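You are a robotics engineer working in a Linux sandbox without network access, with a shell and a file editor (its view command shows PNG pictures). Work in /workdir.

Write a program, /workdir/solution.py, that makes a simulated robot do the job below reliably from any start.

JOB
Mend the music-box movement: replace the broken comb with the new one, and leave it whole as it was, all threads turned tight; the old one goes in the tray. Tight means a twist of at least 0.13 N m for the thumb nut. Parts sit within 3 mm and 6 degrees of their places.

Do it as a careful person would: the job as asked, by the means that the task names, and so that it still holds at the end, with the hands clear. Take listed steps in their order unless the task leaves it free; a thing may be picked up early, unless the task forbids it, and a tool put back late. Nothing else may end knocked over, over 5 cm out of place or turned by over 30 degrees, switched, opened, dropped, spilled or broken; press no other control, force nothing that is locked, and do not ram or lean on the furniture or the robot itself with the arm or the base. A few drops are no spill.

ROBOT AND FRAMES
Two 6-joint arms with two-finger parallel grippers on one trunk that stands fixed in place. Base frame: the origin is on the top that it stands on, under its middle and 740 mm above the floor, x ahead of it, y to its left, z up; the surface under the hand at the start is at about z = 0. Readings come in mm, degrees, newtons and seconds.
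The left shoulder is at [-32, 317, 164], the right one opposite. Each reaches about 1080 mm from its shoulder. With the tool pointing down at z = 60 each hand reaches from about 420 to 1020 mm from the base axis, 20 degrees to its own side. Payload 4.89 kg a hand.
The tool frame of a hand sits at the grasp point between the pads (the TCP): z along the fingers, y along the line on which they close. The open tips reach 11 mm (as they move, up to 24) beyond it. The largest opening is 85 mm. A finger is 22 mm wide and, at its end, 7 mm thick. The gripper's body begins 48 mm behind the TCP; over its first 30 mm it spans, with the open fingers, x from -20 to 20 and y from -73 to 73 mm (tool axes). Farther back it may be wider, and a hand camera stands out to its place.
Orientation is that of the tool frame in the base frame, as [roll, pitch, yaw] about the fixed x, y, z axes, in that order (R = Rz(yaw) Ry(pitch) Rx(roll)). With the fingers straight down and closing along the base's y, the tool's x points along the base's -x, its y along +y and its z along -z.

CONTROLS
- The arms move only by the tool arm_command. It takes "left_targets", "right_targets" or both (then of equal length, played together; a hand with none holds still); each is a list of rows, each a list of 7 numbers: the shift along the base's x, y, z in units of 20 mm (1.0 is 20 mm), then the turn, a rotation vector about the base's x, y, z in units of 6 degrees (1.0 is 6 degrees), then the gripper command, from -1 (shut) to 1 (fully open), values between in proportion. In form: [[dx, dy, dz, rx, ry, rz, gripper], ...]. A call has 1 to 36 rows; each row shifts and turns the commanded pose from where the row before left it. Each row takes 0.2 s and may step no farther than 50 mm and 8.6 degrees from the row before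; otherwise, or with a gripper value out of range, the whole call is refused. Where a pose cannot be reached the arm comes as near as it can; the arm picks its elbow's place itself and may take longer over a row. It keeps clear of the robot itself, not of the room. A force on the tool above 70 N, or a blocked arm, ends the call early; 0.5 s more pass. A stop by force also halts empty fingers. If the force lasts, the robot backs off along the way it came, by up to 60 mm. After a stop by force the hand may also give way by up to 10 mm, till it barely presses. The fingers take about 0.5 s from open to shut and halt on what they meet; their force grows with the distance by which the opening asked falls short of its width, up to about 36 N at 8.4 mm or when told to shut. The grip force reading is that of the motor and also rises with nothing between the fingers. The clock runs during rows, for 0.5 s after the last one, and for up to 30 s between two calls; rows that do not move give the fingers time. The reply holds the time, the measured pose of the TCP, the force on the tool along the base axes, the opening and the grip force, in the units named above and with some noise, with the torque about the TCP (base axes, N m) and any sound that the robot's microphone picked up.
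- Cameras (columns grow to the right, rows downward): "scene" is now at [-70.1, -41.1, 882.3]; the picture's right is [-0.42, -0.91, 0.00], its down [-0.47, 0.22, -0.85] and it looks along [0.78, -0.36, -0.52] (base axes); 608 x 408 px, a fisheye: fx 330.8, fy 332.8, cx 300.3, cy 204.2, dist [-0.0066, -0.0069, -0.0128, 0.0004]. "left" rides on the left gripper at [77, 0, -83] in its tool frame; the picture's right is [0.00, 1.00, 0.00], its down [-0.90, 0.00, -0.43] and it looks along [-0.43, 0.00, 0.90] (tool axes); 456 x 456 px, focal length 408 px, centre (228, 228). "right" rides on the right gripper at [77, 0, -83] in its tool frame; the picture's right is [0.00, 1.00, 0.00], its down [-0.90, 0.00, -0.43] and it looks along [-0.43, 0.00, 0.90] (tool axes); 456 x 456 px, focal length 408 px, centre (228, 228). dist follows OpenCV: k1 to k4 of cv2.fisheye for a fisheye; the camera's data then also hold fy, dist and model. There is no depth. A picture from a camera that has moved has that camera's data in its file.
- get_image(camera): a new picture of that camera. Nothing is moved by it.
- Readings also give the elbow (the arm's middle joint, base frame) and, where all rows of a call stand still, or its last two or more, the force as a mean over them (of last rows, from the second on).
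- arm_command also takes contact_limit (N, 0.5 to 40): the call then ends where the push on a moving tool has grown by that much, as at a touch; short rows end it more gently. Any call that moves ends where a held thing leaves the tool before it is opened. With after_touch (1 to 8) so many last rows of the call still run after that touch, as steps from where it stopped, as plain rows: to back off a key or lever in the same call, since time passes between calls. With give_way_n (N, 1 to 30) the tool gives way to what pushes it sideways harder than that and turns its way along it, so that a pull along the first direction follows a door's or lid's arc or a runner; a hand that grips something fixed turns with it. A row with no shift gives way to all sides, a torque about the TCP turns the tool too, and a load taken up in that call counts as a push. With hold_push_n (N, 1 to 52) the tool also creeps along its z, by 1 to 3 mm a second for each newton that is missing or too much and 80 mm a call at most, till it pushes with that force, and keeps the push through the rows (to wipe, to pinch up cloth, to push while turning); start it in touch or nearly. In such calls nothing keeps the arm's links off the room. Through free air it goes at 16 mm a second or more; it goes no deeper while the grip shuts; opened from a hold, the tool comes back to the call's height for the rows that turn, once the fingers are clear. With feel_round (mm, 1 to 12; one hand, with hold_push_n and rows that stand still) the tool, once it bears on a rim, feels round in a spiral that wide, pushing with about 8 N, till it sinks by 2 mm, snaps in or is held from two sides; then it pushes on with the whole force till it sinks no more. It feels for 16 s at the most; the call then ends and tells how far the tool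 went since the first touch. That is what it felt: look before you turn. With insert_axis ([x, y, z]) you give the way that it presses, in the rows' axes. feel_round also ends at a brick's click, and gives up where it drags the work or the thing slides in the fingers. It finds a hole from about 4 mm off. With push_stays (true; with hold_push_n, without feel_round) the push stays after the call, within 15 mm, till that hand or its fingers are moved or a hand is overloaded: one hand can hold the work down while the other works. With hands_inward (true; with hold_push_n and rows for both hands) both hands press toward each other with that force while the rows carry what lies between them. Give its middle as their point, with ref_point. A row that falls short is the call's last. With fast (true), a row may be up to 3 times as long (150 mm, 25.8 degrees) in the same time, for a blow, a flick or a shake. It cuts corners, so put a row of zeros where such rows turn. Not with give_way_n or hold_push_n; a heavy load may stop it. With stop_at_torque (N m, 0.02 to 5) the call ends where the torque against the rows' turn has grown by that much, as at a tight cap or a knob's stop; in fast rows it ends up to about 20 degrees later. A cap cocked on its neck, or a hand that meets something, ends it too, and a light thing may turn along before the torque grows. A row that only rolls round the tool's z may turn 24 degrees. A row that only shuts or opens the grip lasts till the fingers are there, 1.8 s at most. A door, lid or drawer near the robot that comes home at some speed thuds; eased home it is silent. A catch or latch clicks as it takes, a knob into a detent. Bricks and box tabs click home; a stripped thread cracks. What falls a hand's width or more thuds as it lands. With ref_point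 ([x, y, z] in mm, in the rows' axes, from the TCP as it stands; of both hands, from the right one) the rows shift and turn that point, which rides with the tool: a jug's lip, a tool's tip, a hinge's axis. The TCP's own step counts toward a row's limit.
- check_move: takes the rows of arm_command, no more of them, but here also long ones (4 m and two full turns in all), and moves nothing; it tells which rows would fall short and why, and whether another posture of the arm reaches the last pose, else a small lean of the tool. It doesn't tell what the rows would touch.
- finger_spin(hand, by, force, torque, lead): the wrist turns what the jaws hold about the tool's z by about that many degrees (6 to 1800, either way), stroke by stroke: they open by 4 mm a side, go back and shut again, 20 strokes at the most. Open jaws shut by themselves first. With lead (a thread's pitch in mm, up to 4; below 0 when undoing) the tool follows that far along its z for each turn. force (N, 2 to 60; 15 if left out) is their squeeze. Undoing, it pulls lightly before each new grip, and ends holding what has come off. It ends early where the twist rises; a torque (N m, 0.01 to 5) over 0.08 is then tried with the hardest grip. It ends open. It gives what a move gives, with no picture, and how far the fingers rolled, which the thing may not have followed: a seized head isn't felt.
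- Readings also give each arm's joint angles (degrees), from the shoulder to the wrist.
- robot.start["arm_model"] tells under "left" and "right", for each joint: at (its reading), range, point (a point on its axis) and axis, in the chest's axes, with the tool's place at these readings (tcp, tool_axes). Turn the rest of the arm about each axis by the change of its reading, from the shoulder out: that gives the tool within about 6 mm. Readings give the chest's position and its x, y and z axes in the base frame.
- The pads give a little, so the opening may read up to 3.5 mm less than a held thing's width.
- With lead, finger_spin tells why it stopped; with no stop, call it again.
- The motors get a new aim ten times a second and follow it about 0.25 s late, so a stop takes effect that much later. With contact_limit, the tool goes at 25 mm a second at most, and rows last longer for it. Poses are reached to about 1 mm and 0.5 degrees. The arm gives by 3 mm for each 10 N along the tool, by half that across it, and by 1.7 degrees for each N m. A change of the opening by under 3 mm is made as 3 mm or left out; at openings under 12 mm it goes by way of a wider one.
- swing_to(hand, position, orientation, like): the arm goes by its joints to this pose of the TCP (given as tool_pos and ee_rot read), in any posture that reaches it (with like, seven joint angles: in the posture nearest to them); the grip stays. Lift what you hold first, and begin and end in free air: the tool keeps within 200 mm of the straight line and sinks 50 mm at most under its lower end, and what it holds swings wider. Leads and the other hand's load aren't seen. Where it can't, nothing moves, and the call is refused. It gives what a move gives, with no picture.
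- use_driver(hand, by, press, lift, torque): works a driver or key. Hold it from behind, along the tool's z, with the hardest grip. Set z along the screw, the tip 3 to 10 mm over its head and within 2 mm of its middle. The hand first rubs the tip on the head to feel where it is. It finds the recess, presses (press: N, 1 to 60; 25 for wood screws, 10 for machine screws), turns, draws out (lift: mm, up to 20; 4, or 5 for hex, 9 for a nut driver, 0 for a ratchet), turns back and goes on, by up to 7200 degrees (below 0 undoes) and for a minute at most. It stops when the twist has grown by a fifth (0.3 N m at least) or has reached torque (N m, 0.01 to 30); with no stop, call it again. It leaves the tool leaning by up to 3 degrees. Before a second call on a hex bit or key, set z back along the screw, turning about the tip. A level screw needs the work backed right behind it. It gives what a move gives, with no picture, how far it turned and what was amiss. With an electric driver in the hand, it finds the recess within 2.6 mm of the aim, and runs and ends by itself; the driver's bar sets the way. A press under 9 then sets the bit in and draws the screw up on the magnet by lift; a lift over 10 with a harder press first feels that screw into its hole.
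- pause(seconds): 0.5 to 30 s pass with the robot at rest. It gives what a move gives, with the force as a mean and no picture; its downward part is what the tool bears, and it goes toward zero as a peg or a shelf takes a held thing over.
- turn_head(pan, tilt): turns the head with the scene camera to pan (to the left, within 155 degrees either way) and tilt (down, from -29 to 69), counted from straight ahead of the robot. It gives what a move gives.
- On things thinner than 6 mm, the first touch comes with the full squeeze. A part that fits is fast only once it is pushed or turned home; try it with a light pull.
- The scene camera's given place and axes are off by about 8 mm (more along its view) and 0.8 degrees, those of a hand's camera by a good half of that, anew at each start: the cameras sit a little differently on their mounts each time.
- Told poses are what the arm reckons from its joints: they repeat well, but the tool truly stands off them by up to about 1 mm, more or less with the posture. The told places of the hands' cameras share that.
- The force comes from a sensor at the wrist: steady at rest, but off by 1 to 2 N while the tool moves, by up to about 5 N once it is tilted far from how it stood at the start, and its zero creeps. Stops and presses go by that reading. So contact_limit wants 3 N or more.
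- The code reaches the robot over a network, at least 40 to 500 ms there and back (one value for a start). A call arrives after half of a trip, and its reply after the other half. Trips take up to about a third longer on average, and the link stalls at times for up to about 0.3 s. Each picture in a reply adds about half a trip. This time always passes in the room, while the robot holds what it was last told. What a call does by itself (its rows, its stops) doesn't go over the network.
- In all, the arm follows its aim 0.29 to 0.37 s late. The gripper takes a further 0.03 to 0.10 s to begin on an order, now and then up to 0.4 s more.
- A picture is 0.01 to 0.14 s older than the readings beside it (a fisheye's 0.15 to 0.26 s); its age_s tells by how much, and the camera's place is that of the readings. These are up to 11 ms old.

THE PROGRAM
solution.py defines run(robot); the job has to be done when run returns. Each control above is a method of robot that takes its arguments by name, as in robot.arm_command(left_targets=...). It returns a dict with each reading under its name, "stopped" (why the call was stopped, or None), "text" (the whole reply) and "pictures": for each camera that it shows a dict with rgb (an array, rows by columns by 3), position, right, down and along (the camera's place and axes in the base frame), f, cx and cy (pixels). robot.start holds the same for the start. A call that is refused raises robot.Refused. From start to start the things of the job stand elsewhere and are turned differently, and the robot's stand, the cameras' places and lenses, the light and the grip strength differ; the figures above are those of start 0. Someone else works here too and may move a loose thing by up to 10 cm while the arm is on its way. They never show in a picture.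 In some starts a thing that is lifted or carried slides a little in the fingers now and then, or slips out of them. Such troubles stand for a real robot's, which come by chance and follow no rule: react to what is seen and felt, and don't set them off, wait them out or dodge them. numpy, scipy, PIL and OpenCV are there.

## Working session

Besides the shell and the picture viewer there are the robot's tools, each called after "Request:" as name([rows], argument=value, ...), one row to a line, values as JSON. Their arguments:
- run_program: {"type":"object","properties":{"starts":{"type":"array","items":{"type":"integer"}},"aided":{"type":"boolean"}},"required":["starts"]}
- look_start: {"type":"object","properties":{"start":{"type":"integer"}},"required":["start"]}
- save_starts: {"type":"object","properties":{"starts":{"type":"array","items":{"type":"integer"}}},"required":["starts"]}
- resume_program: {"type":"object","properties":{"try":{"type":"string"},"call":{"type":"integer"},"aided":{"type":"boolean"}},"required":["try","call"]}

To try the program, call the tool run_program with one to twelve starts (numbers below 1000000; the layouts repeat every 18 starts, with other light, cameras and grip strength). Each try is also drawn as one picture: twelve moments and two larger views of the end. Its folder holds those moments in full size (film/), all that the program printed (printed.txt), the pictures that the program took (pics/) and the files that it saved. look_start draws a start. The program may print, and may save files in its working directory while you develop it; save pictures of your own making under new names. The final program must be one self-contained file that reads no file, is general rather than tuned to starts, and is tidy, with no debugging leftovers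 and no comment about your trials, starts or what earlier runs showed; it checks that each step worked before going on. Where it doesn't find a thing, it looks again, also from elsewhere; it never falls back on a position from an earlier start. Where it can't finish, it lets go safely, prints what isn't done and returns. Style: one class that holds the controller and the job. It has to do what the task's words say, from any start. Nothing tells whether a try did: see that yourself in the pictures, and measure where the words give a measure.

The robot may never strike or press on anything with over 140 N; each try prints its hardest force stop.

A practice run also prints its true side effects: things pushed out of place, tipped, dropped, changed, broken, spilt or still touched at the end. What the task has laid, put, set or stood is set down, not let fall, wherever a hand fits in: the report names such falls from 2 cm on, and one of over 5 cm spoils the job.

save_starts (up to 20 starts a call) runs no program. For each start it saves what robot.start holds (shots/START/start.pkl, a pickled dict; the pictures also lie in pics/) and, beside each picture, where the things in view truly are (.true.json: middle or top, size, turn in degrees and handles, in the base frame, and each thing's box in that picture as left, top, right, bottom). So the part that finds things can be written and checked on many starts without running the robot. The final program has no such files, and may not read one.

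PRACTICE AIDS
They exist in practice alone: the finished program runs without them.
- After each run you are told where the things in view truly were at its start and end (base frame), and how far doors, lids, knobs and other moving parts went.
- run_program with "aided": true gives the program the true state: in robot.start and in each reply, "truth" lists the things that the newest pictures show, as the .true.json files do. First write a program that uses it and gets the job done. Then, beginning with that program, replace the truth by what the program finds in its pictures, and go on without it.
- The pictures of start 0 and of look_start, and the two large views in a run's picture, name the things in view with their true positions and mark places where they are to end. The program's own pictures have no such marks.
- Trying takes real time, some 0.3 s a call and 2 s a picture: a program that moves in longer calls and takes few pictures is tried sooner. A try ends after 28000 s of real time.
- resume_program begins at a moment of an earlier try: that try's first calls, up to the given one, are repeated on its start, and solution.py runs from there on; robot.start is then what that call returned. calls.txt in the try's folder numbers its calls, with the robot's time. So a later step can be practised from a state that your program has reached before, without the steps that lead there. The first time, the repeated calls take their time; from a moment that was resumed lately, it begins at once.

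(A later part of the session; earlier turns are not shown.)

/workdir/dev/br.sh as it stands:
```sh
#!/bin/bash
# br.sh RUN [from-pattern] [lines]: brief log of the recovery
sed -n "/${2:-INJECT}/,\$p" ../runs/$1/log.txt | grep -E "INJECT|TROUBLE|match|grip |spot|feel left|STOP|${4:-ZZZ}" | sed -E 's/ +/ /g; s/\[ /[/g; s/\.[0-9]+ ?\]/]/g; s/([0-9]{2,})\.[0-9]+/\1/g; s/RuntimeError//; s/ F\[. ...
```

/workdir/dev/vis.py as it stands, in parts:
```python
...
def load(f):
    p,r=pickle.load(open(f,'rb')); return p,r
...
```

Request:
run_program(starts=[28,29,32,33,36,37,39,40,41,42], aided=true)

```text
start 28: the program ran to its end; ended at 1657 s after 483 calls; force stops 0; side effects: none; picture: runs/019_start28/film.png
truly, at the start (base frame, mm): music box movement middle [511.0, -475.0, 31.0], turned 22.0 degrees; new comb middle [432.0, -316.0, 16.0], turned -31.0 degrees; clamp bar middle [503.0, -508.0, 48.0], turned 22.0 degrees; dust cover middle [511.0, -475.0, 61.0], turned 22.0 degrees; broken comb middle [499.0, -498.0, 40.0], turned 22.0 degrees; scrap top [735.0, -365.0, 4.0], turned 177.0 degrees; thread stand leaflet middle [330.0, -134.0, 133.0], turned -180.0 degrees; lower mast middle [248.0, 65.0, 62.0], turned -180.0 degrees; thread stand base middle [400.0, 150.0, 34.0], turned 180.0 degrees; peg block middle [220.0, 65.0, 11.0], turned -180.0 degrees; blue thread cone middle [215.0, 170.0, 50.0], turned -180.0 degrees; cone cup middle [585.0, 49.0, 6.0], turned 180.0 degrees
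truly, at the end (base frame, mm): music box movement middle [505.0, -472.0, 31.0], turned 19.0 degrees; new comb middle [492.0, -494.0, 40.0], turned 19.0 degrees; clamp bar middle [496.0, -505.0, 48.0], turned 18.0 degrees; dust cover middle [506.0, -471.0, 61.0], turned 20.0 degrees; thumb nut middle [470.0, -514.0, 61.0], turned -141.0 degrees; thumb nut middle [521.0, -496.0, 61.0], turned 2.0 degrees; broken comb middle [753.0, -364.0, 8.0], turned -1.0 degrees; scrap top [753.0, -367.0, 4.0], turned 178.0 degrees; comb rest middle [429.0, -316.0, 6.0], turned -31.0 degrees; tray middle [753.0, -367.0, 11.0], turned 178.0 degrees; thread stand leaflet middle [330.0, -134.0, 133.0], turned -180.0 degrees; lower mast middle [248.0, 65.0, 62.0], turned -180.0 degrees; music box leaflet middle [766.0, -187.0, 133.0], turned 0.0 degrees; thread stand base middle [400.0, 150.0, 34.0], turned 180.0 degrees; peg block middle [220.0, 65.0, 11.0], turned -180.0 degrees; blue thread cone middle [215.0, 170.0, 50.0], turned -180.0 degrees
inject 2 thumb nut
Trying again: the thumb nut slipped out of the fingers.
Trying again: the fingers do not get round the thumb nut.
Trying again: the fingers do not get round the thumb nut.
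Trying again: the fingers do not get round the thumb nut.
Trying again: the fingers do not get round the thumb nut.
Trying again: the thumb nut does not stand where it was put.
inject 3 thumb nut
Trying again: the thumb nut slipped out of the fingers.
inject 8 thumb nut
Trying again: the thumb nut slipped out of the fingers.
inject 10 dust cover
Trying again: the dust cover slipped out of the fingers.
The movement is mended.

start 29: the program ran to its end; ended at 1321 s after 341 calls; force stops 0; side effects: none; picture: runs/019_start29/film.png
truly, at the start (base frame, mm): music box movement middle [653.0, -448.0, 31.0], turned -20.0 degrees; new comb middle [384.0, -452.0, 16.0], turned -22.0 degrees; clamp bar middle [625.0, -468.0, 48.0], turned -20.0 degrees; dust cover middle [653.0, -448.0, 61.0], turned -20.0 degrees; thumb nut middle [599.0, -458.0, 61.0], turned -20.0 degrees; thumb nut middle [650.0, -477.0, 61.0], turned -20.0 degrees; broken comb middle [629.0, -457.0, 40.0], turned -20.0 degrees; scrap top [875.0, -325.0, 4.0], turned 0.0 degrees; thread stand leaflet middle [330.0, -134.0, 133.0], turned -180.0 degrees; comb rest middle [384.0, -453.0, 6.0], turned -22.0 degrees; cone cup middle [585.0, 49.0, 6.0], turned 180.0 degrees; lower mast middle [248.0, 65.0, 62.0], turned -180.0 degrees; music box leaflet middle [765.0, -136.0, 133.0], turned 0.0 degrees; thread stand base middle [400.0, 150.0, 34.0], turned 180.0 degrees; cone holder middle [694.0, 54.0, 20.0], turned -180.0 degrees; cone cup middle [580.0, 137.0, 6.0], turned 180.0 degrees
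truly, at the end (base frame, mm): music box movement middle [649.0, -448.0, 31.0], turned -22.0 degrees; new comb middle [624.0, -455.0, 40.0], turned -23.0 degrees; clamp bar middle [621.0, -466.0, 48.0], turned -22.0 degrees; dust cover middle [650.0, -448.0, 61.0], turned -22.0 degrees; thumb nut middle [595.0, -456.0, 61.0], turned 39.0 degrees; thumb nut middle [645.0, -476.0, 61.0], turned 53.0 degrees; broken comb middle [876.0, -324.0, 8.0], turned 1.0 degrees; scrap top [875.0, -325.0, 4.0], turned 0.0 degrees; tray middle [875.0, -325.0, 11.0], turned 0.0 degrees; comb rest middle [384.0, -454.0, 6.0], turned -22.0 degrees; thread stand leaflet middle [330.0, -134.0, 133.0], turned -180.0 degrees; music box leaflet middle [765.0, -136.0, 133.0], turned 0.0 degrees; cone cup middle [585.0, 49.0, 6.0], turned 180.0 degrees; lower mast middle [248.0, 65.0, 62.0], turned -180.0 degrees; thread stand base middle [400.0, 150.0, 34.0], turned 180.0 degrees; cone holder middle [694.0, 54.0, 20.0], turned -180.0 degrees
inject 1 dust cover
Trying again: the dust cover slipped out of the fingers.
inject 5 old comb
Trying again: the old comb slipped out of the fingers.
inject 6 new comb
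Trying again: the new comb slipped out of the fingers.
inject 8 thumb nut
Trying again: the thumb nut slipped out of the fingers.
inject 10 dust cover
Trying again: the dust cover slipped out of the fingers.
The movement is mended.

start 32: the program ran to its end; ended at 1590 s after 382 calls; force stops 0; side effects: none; picture: runs/019_start32/film.png
truly, at the start (base frame, mm): music box movement middle [744.0, -326.0, 31.0], turned -7.0 degrees; new comb middle [510.0, -292.0, 16.0], turned 28.0 degrees; clamp bar middle [721.0, -351.0, 48.0], turned -7.0 degrees; dust cover middle [744.0, -326.0, 61.0], turned -7.0 degrees; thumb nut middle [694.0, -348.0, 61.0], turned -7.0 degrees; thumb nut middle [748.0, -355.0, 61.0], turned -7.0 degrees; broken comb middle [722.0, -340.0, 40.0], turned -7.0 degrees; scrap top [1025.0, -225.0, 4.0], turned 0.0 degrees; thread stand leaflet middle [480.0, -34.0, 133.0], turned -180.0 degrees; lower mast middle [398.0, 165.0, 62.0], turned -180.0 degrees; peg block middle [370.0, 165.0, 11.0], turned -180.0 degrees; comb rest middle [510.0, -294.0, 6.0], turned 28.0 degrees; red thread cone middle [250.0, 180.0, 50.0], turned 180.0 degrees; blue thread cone middle [365.0, 270.0, 50.0], turned -180.0 degrees; thread stand base middle [550.0, 250.0, 34.0], turned 180.0 degrees; cone cup middle [735.0, 149.0, 6.0], turned 180.0 degrees
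truly, at the end (base frame, mm): music box movement middle [741.0, -326.0, 31.0], turned -9.0 degrees; new comb middle [720.0, -339.0, 40.0], turned -9.0 degrees; clamp bar middle [717.0, -351.0, 48.0], turned -9.0 degrees; dust cover middle [742.0, -327.0, 61.0], turned -9.0 degrees; thumb nut middle [691.0, -347.0, 61.0], turned 77.0 degrees; thumb nut middle [744.0, -355.0, 61.0], turned -147.0 degrees; broken comb middle [1041.0, -221.0, 8.0], turned -1.0 degrees; scrap top [1025.0, -225.0, 4.0], turned 0.0 degrees; thread stand leaflet middle [480.0, -34.0, 133.0], turned -180.0 degrees; comb rest middle [510.0, -294.0, 6.0], turned 28.0 degrees; lower mast middle [398.0, 165.0, 62.0], turned -180.0 degrees; tray middle [1025.0, -225.0, 11.0], turned 0.0 degrees; music box leaflet middle [915.0, -36.0, 133.0], turned 0.0 degrees; peg block middle [370.0, 165.0, 11.0], turned -180.0 degrees; red thread cone middle [250.0, 180.0, 50.0], turned 180.0 degrees; blue thread cone middle [365.0, 270.0, 50.0], turned -180.0 degrees
inject 1 dust cover
Trying again: the dust cover slipped out of the fingers.
inject 3 thumb nut
Trying again: the thumb nut slipped out of the fingers.
Trying again: the fingers missed the thumb nut.
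inject 7 clamp bar
Trying again: the clamp bar slipped out of the fingers.
inject 10 dust cover
Trying again: the dust cover slipped out of the fingers.
The movement is mended.

start 33: the program ran to its end; ended at 1904 s after 550 calls; force stops 0; side effects: none; picture: runs/019_start33/film.png
truly, at the start (base frame, mm): music box movement middle [734.0, -381.0, 31.0], turned -41.0 degrees; new comb middle [514.0, -352.0, 16.0], turned -2.0 degrees; clamp bar middle [701.0, -389.0, 48.0], turned -41.0 degrees; dust cover middle [734.0, -381.0, 61.0], turned -41.0 degrees; thumb nut middle [680.0, -372.0, 61.0], turned -41.0 degrees; thumb nut middle [721.0, -407.0, 61.0], turned -41.0 degrees; broken comb middle [708.0, -381.0, 40.0], turned -41.0 degrees; scrap top [975.0, -275.0, 4.0], turned 0.0 degrees; thread stand leaflet middle [430.0, -84.0, 133.0], turned -180.0 degrees; lower mast middle [348.0, 115.0, 62.0], turned -180.0 degrees; peg block middle [320.0, 115.0, 11.0], turned -180.0 degrees; red thread cone middle [200.0, 130.0, 50.0], turned 180.0 degrees; comb rest middle [514.0, -354.0, 6.0], turned -2.0 degrees; blue thread cone middle [315.0, 220.0, 50.0], turned -180.0 degrees; thread stand base middle [500.0, 200.0, 34.0], turned 180.0 degrees; yellow thread cone middle [210.0, 230.0, 50.0], turned -180.0 degrees
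truly, at the end (base frame, mm): music box movement middle [722.0, -381.0, 31.0], turned -41.0 degrees; new comb middle [697.0, -380.0, 40.0], turned -41.0 degrees; clamp bar middle [689.0, -388.0, 48.0], turned -41.0 degrees; dust cover middle [723.0, -381.0, 61.0], turned -41.0 degrees; thumb nut middle [669.0, -371.0, 61.0], turned 14.0 degrees; thumb nut middle [709.0, -407.0, 61.0], turned 42.0 degrees; broken comb middle [982.0, -274.0, 8.0], turned 0.0 degrees; scrap top [975.0, -275.0, 4.0], turned 0.0 degrees; thread stand leaflet middle [434.0, -76.0, 133.0], turned -178.0 degrees; comb rest middle [515.0, -354.0, 6.0], turned -2.0 degrees; lower mast middle [348.0, 115.0, 62.0], turned -180.0 degrees; tray middle [975.0, -275.0, 11.0], turned 0.0 degrees; music box leaflet middle [868.0, -70.0, 133.0], turned 0.0 degrees; peg block middle [320.0, 115.0, 11.0], turned -180.0 degrees; red thread cone middle [200.0, 130.0, 50.0], turned 180.0 degrees; blue thread cone middle [315.0, 220.0, 50.0], turned -180.0 degrees
inject 1 dust cover
Trying again: the dust cover slipped out of the fingers.
inject 2 thumb nut
Trying again: the thumb nut slipped out of the fingers.
Trying again: the thumb nut does not come to stand level.
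inject 6 new comb
Trying again: the new comb slipped out of the fingers.
inject 7 clamp bar
Trying again: the clamp bar slipped out of the fingers.
inject 8 thumb nut
Trying again: the thumb nut slipped out of the fingers.
inject 9 thumb nut
Trying again: the thumb nut slipped out of the fingers.
The movement is mended.

start 36: the program ran to its end; ended at 1855 s after 724 calls; force stops 0; side effects: ts leaflet was pushed out of place; picture: runs/019_start36/film.png
truly, at the start (base frame, mm): music box movement middle [632.0, -435.0, 31.0], turned 23.0 degrees; new comb middle [424.0, -417.0, 16.0], turned -2.0 degrees; clamp bar middle [624.0, -468.0, 48.0], turned 23.0 degrees; dust cover middle [632.0, -435.0, 61.0], turned 23.0 degrees; thumb nut middle [599.0, -478.0, 61.0], turned 23.0 degrees; thumb nut middle [649.0, -458.0, 61.0], turned 23.0 degrees; broken comb middle [620.0, -457.0, 40.0], turned 23.0 degrees; scrap top [925.0, -325.0, 4.0], turned 0.0 degrees; thread stand leaflet middle [380.0, -134.0, 133.0], turned -180.0 degrees; lower mast middle [298.0, 65.0, 62.0], turned -180.0 degrees; comb rest middle [424.0, -419.0, 6.0], turned -2.0 degrees; peg block middle [270.0, 65.0, 11.0], turned -180.0 degrees; blue thread cone middle [265.0, 170.0, 50.0], turned -180.0 degrees; thread stand base middle [450.0, 150.0, 34.0], turned 180.0 degrees; red thread cone middle [150.0, 80.0, 50.0], turned 180.0 degrees; cone cup middle [635.0, 49.0, 6.0], turned 180.0 degrees
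truly, at the end (base frame, mm): music box movement middle [631.0, -434.0, 31.0], turned 22.0 degrees; new comb middle [424.0, -417.0, 16.0], turned -2.0 degrees; dust cover middle [458.0, -327.0, 39.0], turned -4.0 degrees; thumb nut middle [620.0, -330.0, 8.0], turned -139.0 degrees; music box leaflet middle [820.0, -119.0, 133.0], turned -2.0 degrees; thread stand leaflet middle [304.0, -146.0, 133.0], turned 176.0 degrees; tray middle [925.0, -325.0, 11.0], turned 0.0 degrees; lower mast middle [298.0, 65.0, 62.0], turned -180.0 degrees; cone cup middle [635.0, 49.0, 6.0], turned 180.0 degrees; cone holder middle [744.0, 54.0, 20.0], turned -180.0 degrees; peg block middle [270.0, 65.0, 11.0], turned -180.0 degrees; blue thread cone middle [265.0, 170.0, 50.0], turned -180.0 degrees; thread stand base middle [450.0, 150.0, 34.0], turned 180.0 degrees; red thread cone middle [150.0, 80.0, 50.0], turned 180.0 degrees; cone holder middle [732.0, 127.0, 20.0], turned -180.0 degrees; yellow thread cone middle [160.0, 180.0, 50.0], turned -180.0 degrees
inject 2 thumb nut
Trying again: the thumb nut slipped out of the fingers.
Trying again: the fingers do not get round the thumb nut.
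Trying again: the fingers do not get round the thumb nut.
Trying again: something is in the hand's way.
Trying again: something is in the hand's way.
Trying again: something is in the hand's way.
Trying again: something is in the hand's way.
Trying again: the hand does not reach its aim.
Trying again: the thumb nut slipped out of the fingers.
Trying again: the thumb nut does not come to stand level.
Trying again: the thumb nut does not come to stand level.
Trying again: the thumb nut slipped out of the fingers.
Not done: undoing a thumb nut; undoing a thumb nut; taking the clamp bar off; laying the old comb in the tray; fitting the new comb; fitting the clamp bar; tightening a thumb nut; tightening a thumb nut; putting the cover back

start 37: the program ran to its end; ended at 1209 s after 310 calls; force stops 0; side effects: mb nut1 on the floor; picture: runs/019_start37/film.png
truly, at the start (base frame, mm): music box movement middle [583.0, -421.0, 31.0], turned -48.0 degrees; new comb middle [389.0, -414.0, 16.0], turned -34.0 degrees; clamp bar middle [549.0, -425.0, 48.0], turned -48.0 degrees; dust cover middle [583.0, -421.0, 61.0], turned -48.0 degrees; thumb nut middle [531.0, -405.0, 61.0], turned -48.0 degrees; thumb nut middle [567.0, -445.0, 61.0], turned -48.0 degrees; broken comb middle [558.0, -417.0, 40.0], turned -48.0 degrees; scrap top [825.0, -325.0, 4.0], turned 0.0 degrees; thread stand leaflet middle [280.0, -134.0, 133.0], turned 180.0 degrees; cone cup middle [535.0, 49.0, 6.0], turned 180.0 degrees; music box leaflet middle [716.0, -124.0, 133.0], turned 0.0 degrees; cone holder middle [644.0, 54.0, 20.0], turned 180.0 degrees; comb rest middle [389.0, -415.0, 6.0], turned -34.0 degrees; cone cup middle [530.0, 137.0, 6.0], turned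 180.0 degrees; cone holder middle [632.0, 127.0, 20.0], turned 180.0 degrees; thread stand base middle [350.0, 150.0, 34.0], turned 180.0 degrees
truly, at the end (base frame, mm): music box movement middle [581.0, -421.0, 31.0], turned -48.0 degrees; new comb middle [389.0, -414.0, 16.0], turned -34.0 degrees; clamp bar middle [547.0, -425.0, 49.0], turned -48.0 degrees; dust cover middle [814.0, -452.0, 39.0], turned -5.0 degrees; thumb nut middle [620.0, -266.0, 8.0], turned -125.0 degrees; broken comb middle [555.0, -417.0, 40.0], turned -48.0 degrees; scrap top [848.0, -330.0, 4.0], turned -2.0 degrees; thread stand leaflet middle [281.0, -132.0, 133.0], turned -180.0 degrees; cone cup middle [535.0, 49.0, 6.0], turned 180.0 degrees; music box leaflet middle [716.0, -124.0, 133.0], turned 0.0 degrees; cone holder middle [644.0, 54.0, 20.0], turned 180.0 degrees; cone cup middle [530.0, 137.0, 6.0], turned 180.0 degrees; tray middle [848.0, -330.0, 11.0], turned -2.0 degrees; cone holder middle [632.0, 127.0, 20.0], turned 180.0 degrees; thread stand base middle [350.0, 150.0, 34.0], turned 180.0 degrees; lower mast middle [198.0, 65.0, 62.0], turned 180.0 degrees
inject 1 dust cover
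Trying again: the dust cover slipped out of the fingers.
inject 2 thumb nut
Trying again: the thumb nut slipped out of the fingers.
inject 3 thumb nut
Trying again: the thumb nut slipped out of the fingers.
Giving up: the thumb nut is not to be seen.
Not done: undoing a thumb nut; taking the clamp bar off; laying the old comb in the tray; fitting the new comb; fitting the clamp bar; tightening a thumb nut; tightening a thumb nut; putting the cover back

start 39: the program ran to its end; ended at 1528 s after 403 calls; force stops 0; side effects: none; picture: runs/019_start39/film.png
truly, at the start (base frame, mm): music box movement middle [738.0, -333.0, 31.0], turned -3.0 degrees; new comb middle [515.0, -376.0, 16.0], turned 12.0 degrees; clamp bar middle [716.0, -360.0, 48.0], turned -3.0 degrees; dust cover middle [738.0, -333.0, 61.0], turned -3.0 degrees; thumb nut middle [690.0, -359.0, 61.0], turned -3.0 degrees; thumb nut middle [743.0, -361.0, 61.0], turned -3.0 degrees; broken comb middle [717.0, -348.0, 40.0], turned -3.0 degrees; scrap top [975.0, -325.0, 4.0], turned 0.0 degrees; thread stand leaflet middle [430.0, -134.0, 133.0], turned -180.0 degrees; cone cup middle [685.0, 49.0, 6.0], turned 180.0 degrees; lower mast middle [348.0, 65.0, 62.0], turned -180.0 degrees; thread stand base middle [500.0, 150.0, 34.0], turned 180.0 degrees; cone cup middle [680.0, 137.0, 6.0], turned 180.0 degrees; comb rest middle [515.0, -377.0, 6.0], turned 12.0 degrees; cone holder middle [794.0, 54.0, 20.0], turned -180.0 degrees; cone holder middle [782.0, 127.0, 20.0], turned -180.0 degrees
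truly, at the end (base frame, mm): music box movement middle [734.0, -333.0, 31.0], turned -5.0 degrees; new comb middle [713.0, -348.0, 40.0], turned -4.0 degrees; clamp bar middle [711.0, -360.0, 48.0], turned -5.0 degrees; dust cover middle [735.0, -333.0, 61.0], turned -5.0 degrees; thumb nut middle [685.0, -357.0, 61.0], turned 120.0 degrees; thumb nut middle [739.0, -362.0, 61.0], turned 77.0 degrees; broken comb middle [980.0, -322.0, 8.0], turned 0.0 degrees; scrap top [975.0, -325.0, 4.0], turned 0.0 degrees; music box leaflet middle [866.0, -132.0, 133.0], turned 0.0 degrees; comb rest middle [515.0, -377.0, 6.0], turned 12.0 degrees; tray middle [975.0, -325.0, 11.0], turned 0.0 degrees; thread stand leaflet middle [431.0, -128.0, 133.0], turned -179.0 degrees; cone cup middle [685.0, 49.0, 6.0], turned 180.0 degrees; lower mast middle [348.0, 65.0, 62.0], turned -180.0 degrees; thread stand base middle [500.0, 150.0, 34.0], turned 180.0 degrees; cone cup middle [680.0, 137.0, 6.0], turned 180.0 degrees
inject 2 thumb nut
Trying again: the thumb nut slipped out of the fingers.
Trying again: the hand was stopped: stopped in row 9 (right hand): the arm was blocked (upper arm on something outside); the commanded pose is now the measured one.
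inject 7 clamp bar
Trying again: the clamp bar slipped out of the fingers.
inject 8 thumb nut
Trying again: the thumb nut slipped out of the fingers.
inject 10 dust cover
Trying again: the dust cover slipped out of the fingers.
The movement is mended.

start 40: the program ran to its end; ended at 1660 s after 425 calls; force stops 0; side effects: none; picture: runs/019_start40/film.png
truly, at the start (base frame, mm): music box movement middle [678.0, -365.0, 31.0], turned 15.0 degrees; new comb middle [440.0, -286.0, 16.0], turned -34.0 degrees; clamp bar middle [666.0, -398.0, 48.0], turned 15.0 degrees; dust cover middle [678.0, -365.0, 61.0], turned 15.0 degrees; thumb nut middle [640.0, -405.0, 61.0], turned 15.0 degrees; broken comb middle [663.0, -387.0, 40.0], turned 15.0 degrees; scrap top [925.0, -275.0, 4.0], turned 0.0 degrees; thread stand leaflet middle [380.0, -84.0, 133.0], turned -180.0 degrees; lower mast middle [298.0, 115.0, 62.0], turned -180.0 degrees; peg block middle [270.0, 115.0, 11.0], turned -180.0 degrees; comb rest middle [439.0, -287.0, 6.0], turned -34.0 degrees; red thread cone middle [150.0, 130.0, 50.0], turned 180.0 degrees; blue thread cone middle [265.0, 220.0, 50.0], turned -180.0 degrees; thread stand base middle [450.0, 200.0, 34.0], turned 180.0 degrees
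truly, at the end (base frame, mm): music box movement middle [675.0, -366.0, 31.0], turned 14.0 degrees; new comb middle [659.0, -386.0, 40.0], turned 14.0 degrees; clamp bar middle [663.0, -397.0, 48.0], turned -166.0 degrees; dust cover middle [676.0, -366.0, 61.0], turned 13.0 degrees; thumb nut middle [636.0, -404.0, 61.0], turned -87.0 degrees; thumb nut middle [689.0, -391.0, 61.0], turned 84.0 degrees; broken comb middle [925.0, -273.0, 8.0], turned 0.0 degrees; scrap top [925.0, -275.0, 4.0], turned 0.0 degrees; comb rest middle [439.0, -286.0, 6.0], turned -35.0 degrees; thread stand leaflet middle [380.0, -84.0, 133.0], turned -180.0 degrees; tray middle [925.0, -275.0, 11.0], turned 0.0 degrees; music box leaflet middle [815.0, -86.0, 133.0], turned 0.0 degrees; lower mast middle [298.0, 115.0, 62.0], turned -180.0 degrees; peg block middle [270.0, 115.0, 11.0], turned -180.0 degrees; red thread cone middle [150.0, 130.0, 50.0], turned 180.0 degrees; blue thread cone middle [265.0, 220.0, 50.0], turned -180.0 degrees
inject 2 thumb nut
Trying again: the thumb nut slipped out of the fingers.
inject 6 new comb
Trying again: the new comb slipped out of the fingers.
inject 7 clamp bar
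Trying again: the clamp bar slipped out of the fingers.
inject 10 dust cover
Trying again: the dust cover slipped out of the fingers.
The movement is mended.

start 41: the program ran to its end; ended at 1716 s after 472 calls; force stops 0; side effects: none; picture: runs/019_start41/film.png
truly, at the start (base frame, mm): music box movement middle [729.0, -328.0, 31.0], turned -39.0 degrees; new comb middle [533.0, -231.0, 16.0], turned 9.0 degrees; clamp bar middle [696.0, -337.0, 48.0], turned -39.0 degrees; dust cover middle [730.0, -328.0, 61.0], turned -39.0 degrees; thumb nut middle [717.0, -354.0, 61.0], turned -39.0 degrees; broken comb middle [704.0, -328.0, 40.0], turned -39.0 degrees; scrap top [975.0, -275.0, 4.0], turned 0.0 degrees; thread stand leaflet middle [430.0, -84.0, 133.0], turned -180.0 degrees; lower mast middle [348.0, 115.0, 62.0], turned -180.0 degrees; peg block middle [320.0, 115.0, 11.0], turned -180.0 degrees; comb rest middle [534.0, -232.0, 6.0], turned 9.0 degrees; thread stand base middle [500.0, 200.0, 34.0], turned 180.0 degrees; cone cup middle [685.0, 99.0, 6.0], turned 180.0 degrees; blue thread cone middle [315.0, 220.0, 50.0], turned -180.0 degrees; red thread cone middle [200.0, 130.0, 50.0], turned 180.0 degrees; cone cup middle [680.0, 187.0, 6.0], turned 180.0 degrees
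truly, at the end (base frame, mm): music box movement middle [744.0, -325.0, 31.0], turned -48.0 degrees; new comb middle [719.0, -321.0, 40.0], turned -48.0 degrees; clamp bar middle [710.0, -329.0, 48.0], turned -49.0 degrees; dust cover middle [744.0, -325.0, 61.0], turned -48.0 degrees; thumb nut middle [692.0, -309.0, 61.0], turned 102.0 degrees; thumb nut middle [728.0, -349.0, 61.0], turned 29.0 degrees; broken comb middle [980.0, -275.0, 8.0], turned 0.0 degrees; scrap top [975.0, -275.0, 4.0], turned 0.0 degrees; thread stand leaflet middle [433.0, -70.0, 133.0], turned -179.0 degrees; comb rest middle [534.0, -232.0, 6.0], turned 9.0 degrees; tray middle [975.0, -275.0, 11.0], turned 0.0 degrees; lower mast middle [348.0, 115.0, 62.0], turned -180.0 degrees; music box leaflet middle [880.0, -48.0, 133.0], turned -6.0 degrees; peg block middle [320.0, 115.0, 11.0], turned -180.0 degrees; thread stand base middle [500.0, 200.0, 34.0], turned 180.0 degrees; cone cup middle [685.0, 99.0, 6.0], turned 180.0 degrees
inject 2 thumb nut
Trying again: the thumb nut slipped out of the fingers.
Trying again: the hand was stopped: stopped in row 9 (right hand): the arm was blocked (upper arm on something outside); the commanded pose is now the measured one.
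Trying again: the hand was stopped: stopped in row 9 (right hand): the arm was blocked (upper arm on something outside); the commanded pose is now the measured one.
inject 4 clamp bar
Trying again: the clamp bar slipped out of the fingers.
inject 5 old comb
Trying again: the old comb slipped out of the fingers.
inject 8 thumb nut
Trying again: the thumb nut slipped out of the fingers.
inject 10 dust cover
Trying again: the dust cover slipped out of the fingers.
The movement is mended.

start 42: the program ran to its end; ended at 863 s after 217 calls; force stops 0; side effects: none; picture: runs/019_start42/film.png
truly, at the start (base frame, mm): music box movement middle [759.0, -339.0, 31.0], turned 7.0 degrees; new comb middle [489.0, -295.0, 16.0], turned -17.0 degrees; clamp bar middle [743.0, -370.0, 48.0], turned 7.0 degrees; dust cover middle [759.0, -339.0, 61.0], turned 7.0 degrees; thumb nut middle [716.0, -373.0, 61.0], turned 7.0 degrees; broken comb middle [741.0, -358.0, 40.0], turned 7.0 degrees; scrap top [975.0, -275.0, 4.0], turned 0.0 degrees; thread stand leaflet middle [430.0, -84.0, 133.0], turned 180.0 degrees; cone cup middle [685.0, 99.0, 6.0], turned 180.0 degrees; cone holder middle [794.0, 104.0, 20.0], turned 180.0 degrees; cone cup middle [680.0, 187.0, 6.0], turned 180.0 degrees; music box leaflet middle [873.0, -85.0, 133.0], turned -1.0 degrees; thread stand base middle [500.0, 200.0, 34.0], turned 180.0 degrees; cone holder middle [782.0, 177.0, 20.0], turned 180.0 degrees; lower mast middle [348.0, 115.0, 62.0], turned 180.0 degrees; cone cup middle [675.0, 275.0, 6.0], turned 180.0 degrees
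truly, at the end (base frame, mm): music box movement middle [758.0, -340.0, 31.0], turned 6.0 degrees; new comb middle [489.0, -295.0, 16.0], turned -17.0 degrees; clamp bar middle [741.0, -369.0, 49.0], turned 6.0 degrees; dust cover middle [812.0, -488.0, 39.0], turned 0.0 degrees; thumb nut middle [769.0, -419.0, 11.0], turned 6.0 degrees; broken comb middle [740.0, -358.0, 40.0], turned 6.0 degrees; scrap top [975.0, -275.0, 4.0], turned 0.0 degrees; tray middle [975.0, -275.0, 11.0], turned 0.0 degrees; thread stand leaflet middle [430.0, -84.0, 133.0], turned 180.0 degrees; cone cup middle [685.0, 99.0, 6.0], turned 180.0 degrees; cone holder middle [794.0, 104.0, 20.0], turned 180.0 degrees; cone cup middle [680.0, 187.0, 6.0], turned 180.0 degrees; music box leaflet middle [873.0, -85.0, 133.0], turned -1.0 degrees; thread stand base middle [500.0, 200.0, 34.0], turned 180.0 degrees; cone holder middle [782.0, 177.0, 20.0], turned 180.0 degrees; lower mast middle [348.0, 115.0, 62.0], turned 180.0 degrees
inject 3 thumb nut
Trying again: the thumb nut slipped out of the fingers.
Trying again: the fingers do not get round the thumb nut.
Trying again: the fingers do not get round the thumb nut.
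Trying again: the fingers do not get round the thumb nut.
Trying again: the fingers do not get round the thumb nut.
Trying again: the fingers do not get round the thumb nut.
Trying again: something is in the hand's way.
Trying again: the fingers do not get round the thumb nut.
Trying again: something is in the hand's way.
Trying again: the fingers do not get round the thumb nut.
Trying again: something is in the hand's way.
Trying again: something is in the hand's way.
Not done: undoing a thumb nut; taking the clamp bar off; laying the old comb in the tray; fitting the new comb; fitting the clamp bar; tightening a thumb nut; tightening a thumb nut; putting the cover back
```

```bash
cd /workdir/dev; cat > moved.py <<'EOF'
from off import *
# when did the leaflets, the tray and the movement move?  moved.py BATCH
import os
for d in sorted(glob.glob(f'../runs/{sys.argv[1]}*')):
    last={}; out=[]
    for n in range(1,400):
        if not os.path.exists(f'{d}/v{n}.pkl'): break
        x=pickle.load(open(f'{d}/v{n}.pkl','rb'))
        for t in x['truth'] or []:
            if 'leaflet' in t['name'] or t['name'] in ('tray','music box movement','comb rest'):
                c=np.array(t['centre'])
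                if t['name'] in last and np.linalg.norm(c-last[t['name']][1])>4: out.append(f"{t['name']} v{last[t['name']][0]}-{n} {(c-last[t['name']][1])[:2]}")
                last[t['name']]=(n,c)
    print(d[8:],'; '.join(out))
EOF
python3 moved.py 019; grep -h -B3 'upper arm' ../runs/019_start{39,41}/log.txt | grep -v TROUBLE | sed 's/STOP.*/STOP/' | cut -c1-150; grep -h 'leaning\|trim' ../runs/019_*/log.txt | cut -c1-80 | sed -E 's/ +/ /g' | paste - - - | head -24
```

```text
019_start28 tray v75-76 [12. -2.]; tray v82-83 [5. 0.]
019_start29 
019_start32 
019_start33 thread stand leaflet v36-37 [4. 8.]; music box movement v140-141 [-9.  1.]
019_start36 thread stand leaflet v28-29 [-53. -15.]; thread stand leaflet v45-46 [-21.  -7.]; thread stand leaflet v122-123 [-1.  5.]
019_start37 tray v30-31 [19. -4.]; tray v37-38 [ 4. -1.]
019_start39 thread stand leaflet v26-27 [2. 4.]; music box leaflet v39-40 [1. 4.]
019_start40 
019_start41 music box leaflet v26-27 [15. 38.]; music box movement v98-99 [17.  4.]; thread stand leaflet v98-99 [ 3. 11.]
019_start42 
  #121 arm_co t481.0 [480.3, -479.7, 21.3] [-179.7, -70.0, -140.3] F[3.8, -0.3, -2.5] T[-0.21, 0.43, -0.34] o36.0 g0.0  
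  #122 arm_co t483.4 [497.8, -463.9, 29.8] [-179.7, -70.0, -140.3] F[3.1, -0.2, -2.3] T[-0.21, 0.34, -0.24] o36.0 g0.0  
    grip thumb nut jaws 36 at [ 0.  -0.  26.5] yaw -3 lean 0
  #123 arm_co t486.7 [674.0, -322.8, 130.5] [-178.2, -68.7, -141.7] F[4.1, 0.1, -3.1] T[-0.29, 0.5, -0.32] o36.0 g0.1  STOP
--
  #85 arm_co t383.5 [450.0, -390.6, 24.0] [-179.1, -70.1, -140.8] F[1.5, -1.0, -2.0] T[-0.16, 0.22, -0.26] o36.3 g0.1  
  #86 arm_co t386.0 [468.8, -375.1, 32.2] [-179.1, -70.1, -140.8] F[1.5, -1.5, -2.2] T[-0.17, 0.23, -0.34] o36.3 g0.1  
    grip thumb nut jaws 36 at [ 0.   0.  26.5] yaw -39 lean 0
  #87 arm_co t389.5 [638.7, -239.0, 126.4] [-179.8, -69.4, -139.9] F[1.0, -1.6, -2.7] T[-0.18, 0.28, -0.28] o36.3 g0.0  STOP
--
  #121 arm_co t476.4 [449.6, -388.8, 21.8] [179.8, -69.9, -139.8] F[1.6, -1.1, -1.8] T[-0.12, 0.22, -0.28] o35.9 g0.1  
  #122 arm_co t478.9 [467.5, -373.4, 30.5] [179.8, -69.9, -139.7] F[0.8, -1.4, -2.3] T[-0.19, 0.22, -0.27] o35.9 g0.1  
    grip thumb nut jaws 36 at [ 0.   0.  26.5] yaw -39 lean 0
  #123 arm_co t482.0 [638.2, -234.2, 118.0] [-179.9, -69.1, -139.9] F[1.1, -0.8, -2.4] T[-0.23, 0.25, -0.23] o35.9 g0.1  STOP
 trim [-0. -0.38 -0. ]	 leaning spot [ 600. -330. 20. -20.] lean 70 clash 6	 leaning spot [ 540. -330. 20. -20.] lean 70 clash 42
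 leaning spot [ 540. -330. 20. -20.] lean 70 clash 42	 trim [ 0.01 -0.25 0. ]	 trim [-0.04 0.08 0. ]
 leaning spot [ 540. -390. 20. -20.] lean 70 clash 0	 leaning spot [ 540. -390. 20. -20.] lean 70 clash 0	 trim [ 0.02 0.15 -0. ]
 leaning spot [ 420. -390. 20. 40.] lean 70 clash 0	 leaning spot [ 420. -390. 20. 40.] lean 70 clash 0	 leaning spot [ 420. -390. 20. 40.] lean 70 clash 0
 leaning spot [ 420. -390. 20. 40.] lean 70 clash 0	 leaning spot [ 420. -390. 20. 40.] lean 70 clash 0	 leaning spot [ 420. -390. 20. 40.] lean 70 clash 0
 leaning spot [ 420. -390. 20. -20.] lean 48 clash 56	 trim [ 0.05 -0.22 0. ]	 leaning spot [ 630. -270. 20. -40.] lean 70 clash 1
 leaning spot [ 630. -270. 20. -40.] lean 70 clash 1	 leaning spot [ 630. -270. 20. -40.] lean 70 clash 1	 leaning spot [ 630. -270. 20. -40.] lean 70 clash 1
 leaning spot [ 630. -270. 20. -40.] lean 70 clash 1	 leaning spot [ 630. -270. 20. -40.] lean 70 clash 1	 leaning spot [ 630. -270. 20. -40.] lean 70 clash 1
 leaning spot [ 630. -270. 20. -40.] lean 70 clash 1	 leaning spot [ 630. -270. 20. -40.] lean 70 clash 1	 leaning spot [ 630. -270. 20. -40.] lean 70 clash 1
 leaning spot [ 630. -270. 20. -40.] lean 70 clash 1	 leaning spot [ 630. -270. 20. -40.] lean 70 clash 1	 leaning spot [ 630. -270. 20. -40.] lean 70 clash 1
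 leaning spot [ 630. -270. 20. -40.] lean 70 clash 1	 leaning spot [ 630. -270. 20. -40.] lean 70 clash 1	 leaning spot [ 630. -270. 20. -40.] lean 70 clash 1
 leaning spot [ 630. -270. 20. -40.] lean 70 clash 1	 leaning spot [ 630. -270. 20. -40.] lean 70 clash 1	 leaning spot [ 630. -270. 20. -40.] lean 70 clash 1
 leaning spot [ 630. -270. 20. -40.] lean 70 clash 1	 leaning spot [ 630. -270. 20. -40.] lean 70 clash 1	 trim [ 0.06 0.42 -0. ]
 leaning spot [ 630. -270. 20. -20.] lean 70 clash 0	 leaning spot [ 630. -270. 20. -20.] lean 70 clash 0	 leaning spot [ 630. -270. 20. -20.] lean 70 clash 0
 trim [-0. 0.73 0. ]	 leaning spot [ 480. -480. 20. 40.] lean 70 clash 0	 trim [ 0.02 0.26 -0. ]
 leaning spot [ 540. -270. 20. -0.] lean 70 clash 16	 leaning spot [ 540. -270. 20. -0.] lean 70 clash 9	 leaning spot [ 420. -300. 20. -0.] lean 70 clash 0
 trim [-0.03 0.05 0. ]	 leaning spot [ 450. -390. 20. 40.] lean 70 clash 0	 leaning spot [ 450. -390. 20. 40.] lean 70 clash 0
 leaning spot [ 480. -330. 20. 20.] lean 70 clash 0	 leaning spot [ 480. -330. 20. 20.] lean 70 clash 0	 trim [-0.02 0.44 0. ]
```

```bash
cd /workdir/dev && echo == 42; ./br.sh 019_start42 INJECT.thumb 22 | grep -v 'at \[-*0. -*0. 26\] yaw 6 '; echo == 36;  ./br.sh 019_start36 INJECT.thumb 200 leaning | grep -v 'yaw 2[23] lean 0\|TROUBLE' | sed 's/thumb nut//; s/TRUE//; s/, (\[647, -45., 61\], 0)//' | cut -c1-125 | head -70
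```

```text
== 42
INJECT thumb nut
TROUBLE ('the thumb nut slipped out of the fingers')
 match [22, 23, 24] thumb nut at [717 -424 99] q 0.58 (8s) mid [769 -419 12] yaw 97 tilt 90 TRUE [([606, -387, 8], 0), ([769, -419, 11], 90)]
 match [25, 26, 27] thumb nut at [769 -419 12] q 0.58 (8s) mid [769 -419 12] yaw 95 tilt 90 TRUE [([606, -387, 8], 0), ([769, -419, 11], 90)]
 grip thumb nut jaws 36 at [-15 0. 11. ] yaw -85 lean 0
 #96 [769, -416, 45] [-179, -0.1, 95] STOP touch r6
 feel left 18
TROUBLE ('the fingers do not get round the thumb nut')
 match [31, 32, 33] thumb nut at [769 -419 12] q 0.54 (8s) mid [769 -419 12] yaw 96 tilt 90 TRUE [([606, -387, 8], 0), ([769, -419, 11], 90)]
 grip thumb nut jaws 36 at [-15 0. 16. ] yaw -84 lean 0
 #112 [768, -410, 45] [179, -0.1, 95] STOP touch r6
 feel left 18
TROUBLE ('the fingers do not get round the thumb nut')
 match [37, 38, 39] thumb nut at [769 -419 12] q 0.53 (8s) mid [769 -419 12] yaw 96 tilt 90 TRUE [([606, -387, 8], 0), ([769, -419, 11], 90)]
 grip thumb nut jaws 36 at [-15 0. 11. ] yaw -84 lean 0
 #128 [768, -416, 46] [-179, -0.1, 95] STOP touch r6
 feel left 18
TROUBLE ('the fingers do not get round the thumb nut')
== 36
INJECT 
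 match [18, 19, 20]  at [545 -499 98] q 0.76 (9s) mid [483 -505 11] yaw 173 tilt 95  [([483, -506, 11], 90), ([648, -457, 61]
 match [21, 22, 23]  at [483 -505 11] q 0.85 (9s) mid [483 -505 11] yaw 174 tilt 90  [([483, -506, 11], 90)]
 grip  jaws 36 at [-15 0. 11. ] yaw -6 lean 0
 feel left -0.82
 leaning spot [630. -270. 20. -40.] lean 70 clash 1
 #82 [631, -270, 43] [179, -69, 141] STOP touch r17
 match [28, 29, 30]  at [621 -262 35] q 0.84 (8s) mid [631 -277 11] yaw -58 tilt 90  [([633, -278, 11], 90)]
 grip  jaws 36 at [-15 -0. 11. ] yaw 122 lean 0
 feel left 0.46
 leaning spot [630. -270. 20. -40.] lean 70 clash 1
 #107 [630, -270, 43] [-179, -70, 139] STOP touch r17
 match [35, 36, 37]  at [619 -261 35] q 0.79 (8s) mid [638 -294 11] yaw 1 tilt 90  [([640, -295, 11], 90)]
 match [38, 39, 40]  at [638 -294 11] q 0.82 (8s) mid [638 -295. 11] yaw -0 tilt 90  [([640, -295, 11], 90)]
 grip  jaws 36 at [-15 0. 11. ] yaw -90 lean 0
 feel left 0.08
 leaning spot [630. -270. 20. -40.] lean 70 clash 1
 #139 [630, -270, 43] [179, -70, 140] STOP touch r18
 match [45, 46, 47]  at [618 -262 38] q 0.84 (8s) mid [619 -261 11] yaw 48 tilt 90  [([620, -260, 11], 90)]
 grip  jaws 36 at [-15 -0. 11. ] yaw -132 lean 0
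 #158 [624, -259, 44] [179, 0.1, 48] STOP stopped in row 6 (right hand): the arm was blocked; the commanded pose is now the m
 feel left 17
 match [51, 52, 53]  at [619 -261 11] q 0.87 (8s) mid [619 -261 11] yaw 48 tilt 90  [([620, -260, 11], 90)]
 grip  jaws 36 at [-15 0. 16. ] yaw -132 lean 0
 #175 [630, -256, 44] [179, -0.5, 47] STOP stopped in row 11 (right hand): the arm was blocked (forearm on something outside)
 feel left 17
 match [57, 58, 59]  at [619 -261 11] q 0.84 (7s) mid [619 -261 11] yaw 48 tilt 90  [([620, -260, 11], 90)]
 grip  jaws 36 at [-15 -0. 6. ] yaw -132 lean 0
 feel left 0.86
 leaning spot [630. -270. 20. -40.] lean 70 clash 1
 #198 [630, -270, 43] [180, -70, 139] STOP touch r17
 match [64, 65, 66]  at [617 -260 40] q 0.69 (8s) mid [622 -303 8] yaw -0 tilt 180  [([623, -304, 8], 180)]
 match [67, 68, 69]  at [622 -303 8] q 0.70 (8s) mid [622 -303 8] yaw 0 tilt 180  [([623, -304, 8], 180)]
 grip  jaws 36 at [0. 0. -4] yaw 0 lean 0
 #223 [622, -303, 23] [-179, 0.0, -179] STOP touch r16
 feel left 2.28
 leaning spot [630. -270. 20. -40.] lean 70 clash 1
 #229 [630, -269, 43] [-180, -69, 140] STOP touch r18
 match [74, 75, 76]  at [619 -260 38] q 0.84 (8s) mid [652 -279 11] yaw -47 tilt 90  [([654, -280, 11], 90)]
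 match [77, 78, 79]  at [652 -279 11] q 0.85 (8s) mid [652 -279 11] yaw -49 tilt 90  [([654, -280, 11], 90)]
 grip  jaws 36 at [-15 0. 11. ] yaw 131 lean 0
 feel left -0.08
 leaning spot [630. -270. 20. -40.] lean 70 clash 1
 #261 [630, -270, 43] [179, -69, 140] STOP touch r17
 match [84, 85, 86]  at [620 -261 34] q 0.85 (8s) mid [644 -300 11] yaw 8 tilt 90  [([645, -300, 11], 90)]
 match [87, 88, 89]  at [644 -300 11] q 0.84 (8s) mid [643 -300 11] yaw 8 tilt 90  [([645, -300, 11], 90)]
 grip  jaws 36 at [-15 0. 11. ] yaw -82 lean 0
 feel left -1.08
 leaning spot [630. -270. 20. -40.] lean 70 clash 1
 #293 [630, -269, 43] [179, -69, 140] STOP touch r18
 match [94, 95, 96]  at [618 -262 38] q 0.75 (8s) mid [633 -241 8] yaw -0 tilt 180  [([633, -241, 8], 180)]
 grip  jaws 36 at [0. 0. -4] yaw 60 lean 0
 #310 [636, -243, 51] [-179, 0.4, -119] STOP stopped in row 3 (right hand): the arm was blocked (forearm on something outside
 match [100, 101, 102]  at [633 -241 8] q 0.65 (8s) mid [633 -240 8] yaw 0 tilt 180  [([633, -241, 8], 180)]
 grip  jaws 36 at [0. 0. -4] yaw 90 lean 0
 #324 [637, -240, 54] [-179, 0.1, -90] STOP stopped in row 4 (right hand): the arm was blocked (forearm on something outside)
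 match [106, 107, 108]  at [633 -240 8] q 0.66 (9s) mid [633 -240 8] yaw -0 tilt 180  [([633, -241, 8], 180)]
 grip  jaws 36 at [0. 0. -4] yaw 120 lean 0
 #338 [638, -251, 58] [-179, -0.2, -60] STOP stopped in row 4 (right hand): the arm was blocked (forearm on something outside
 match [112, 113, 114]  at [633 -240 8] q 0.64 (10s) mid [633 -241. 8] yaw -0 tilt 180  [([633, -241, 8], 180)]
 grip  jaws 36 at [-2.5 4.33 -4] yaw 60 lean 0
 #352 [643, -243, 64] [-179, 0.6, -119] STOP stopped in row 4 (right hand): the arm was blocked (forearm on something outside
 match [118, 119, 120]  at [633 -241. 8] q 0.72 (10s) mid [633 -240 8] yaw 0 tilt 180  [([633, -241, 8], 180)]
 grip  jaws 36 at [2.5 -4.33 -4] yaw 60 lean 0
 match [124, 125, 126]  at [633 -240 8] q 0.67 (9s) mid [633 -240 8] yaw 0 tilt 180  [([633, -241, 8], 180)]
 grip  jaws 36 at [-2.5 -4.33 -4] yaw -60 lean 0
 #383 [635, -244, 23] [180, 0.0, 120] STOP touch r16
 feel left 2.39
 leaning spot [630. -270. 20. -40.] lean 70 clash 1
 #389 [629, -269, 99] [179, -69, 139] STOP stopped in row 4 (right hand): the held thing left the tool; the commanded pose is
```

```bash
cd /workdir/dev && ls && wc -l p*_*.py && cat mk.py
```

```text
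base.py
br.sh
devtail.py
drops.py
ed.py
ex1.py
ex2.py
ex3.py
ex4.py
ex5.py
ex6.py
ex7.py
ex8.py
fault.py
fit1.pkl
fit1.py
fit2.py
fit2_0.01.pkl
fit2_1.0.pkl
fit3.py
lg.sh
mk.py
mont.py
moved.py
off.py
old1
old2
old3
old3b
old4a
ov.py
p1_head.py
p2_models.py
p3_vision.py
p4_motion.py
p5_find.py
p6_job.py
t1.py
t10.py
t11.py
t12.py
t13.py
t14.py
t15.py
t16.py
t17.py
t18.py
t19.py
t2.py
t20.py
t21.py
t22.py
t23.py
t24.py
t25.py
t26.py
t27.py
t28.py
t29.py
t3.py
t30.py
t31.py
t32.py
t4.py
t5.py
t6.py
t7.py
t8.py
t9.py
tail.py
vis.py
  173 p1_head.py
  147 p2_models.py
  173 p3_vision.py
  105 p4_motion.py
  276 p5_find.py
  336 p6_job.py
 1210 total
"""mk.py final | dev [last=N] [state=file] [ex=file]"""
import sys,glob,base64
a=dict(x.split('=') for x in sys.argv[2:])
src=''.join(open(f).read() for f in sorted(glob.glob('/workdir/dev/p[0-9]_*.py')))
if sys.argv[1]=='final': src+=open('/workdir/dev/tail.py').read()
else:
    st=base64.b64encode(open(a['state'],'rb').read()).decode() if 'state' in a else ''
    src+=open('/workdir/dev/devtail.py').read()+f"\nLAST={a.get('last',99)}\nSTATE={st!r}\nEXPERIMENT=None\n"+(open(a['ex']).read() if 'ex' in a else '')
open('/workdir/solution.py','w').write(src); compile(src,'s','exec')
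```

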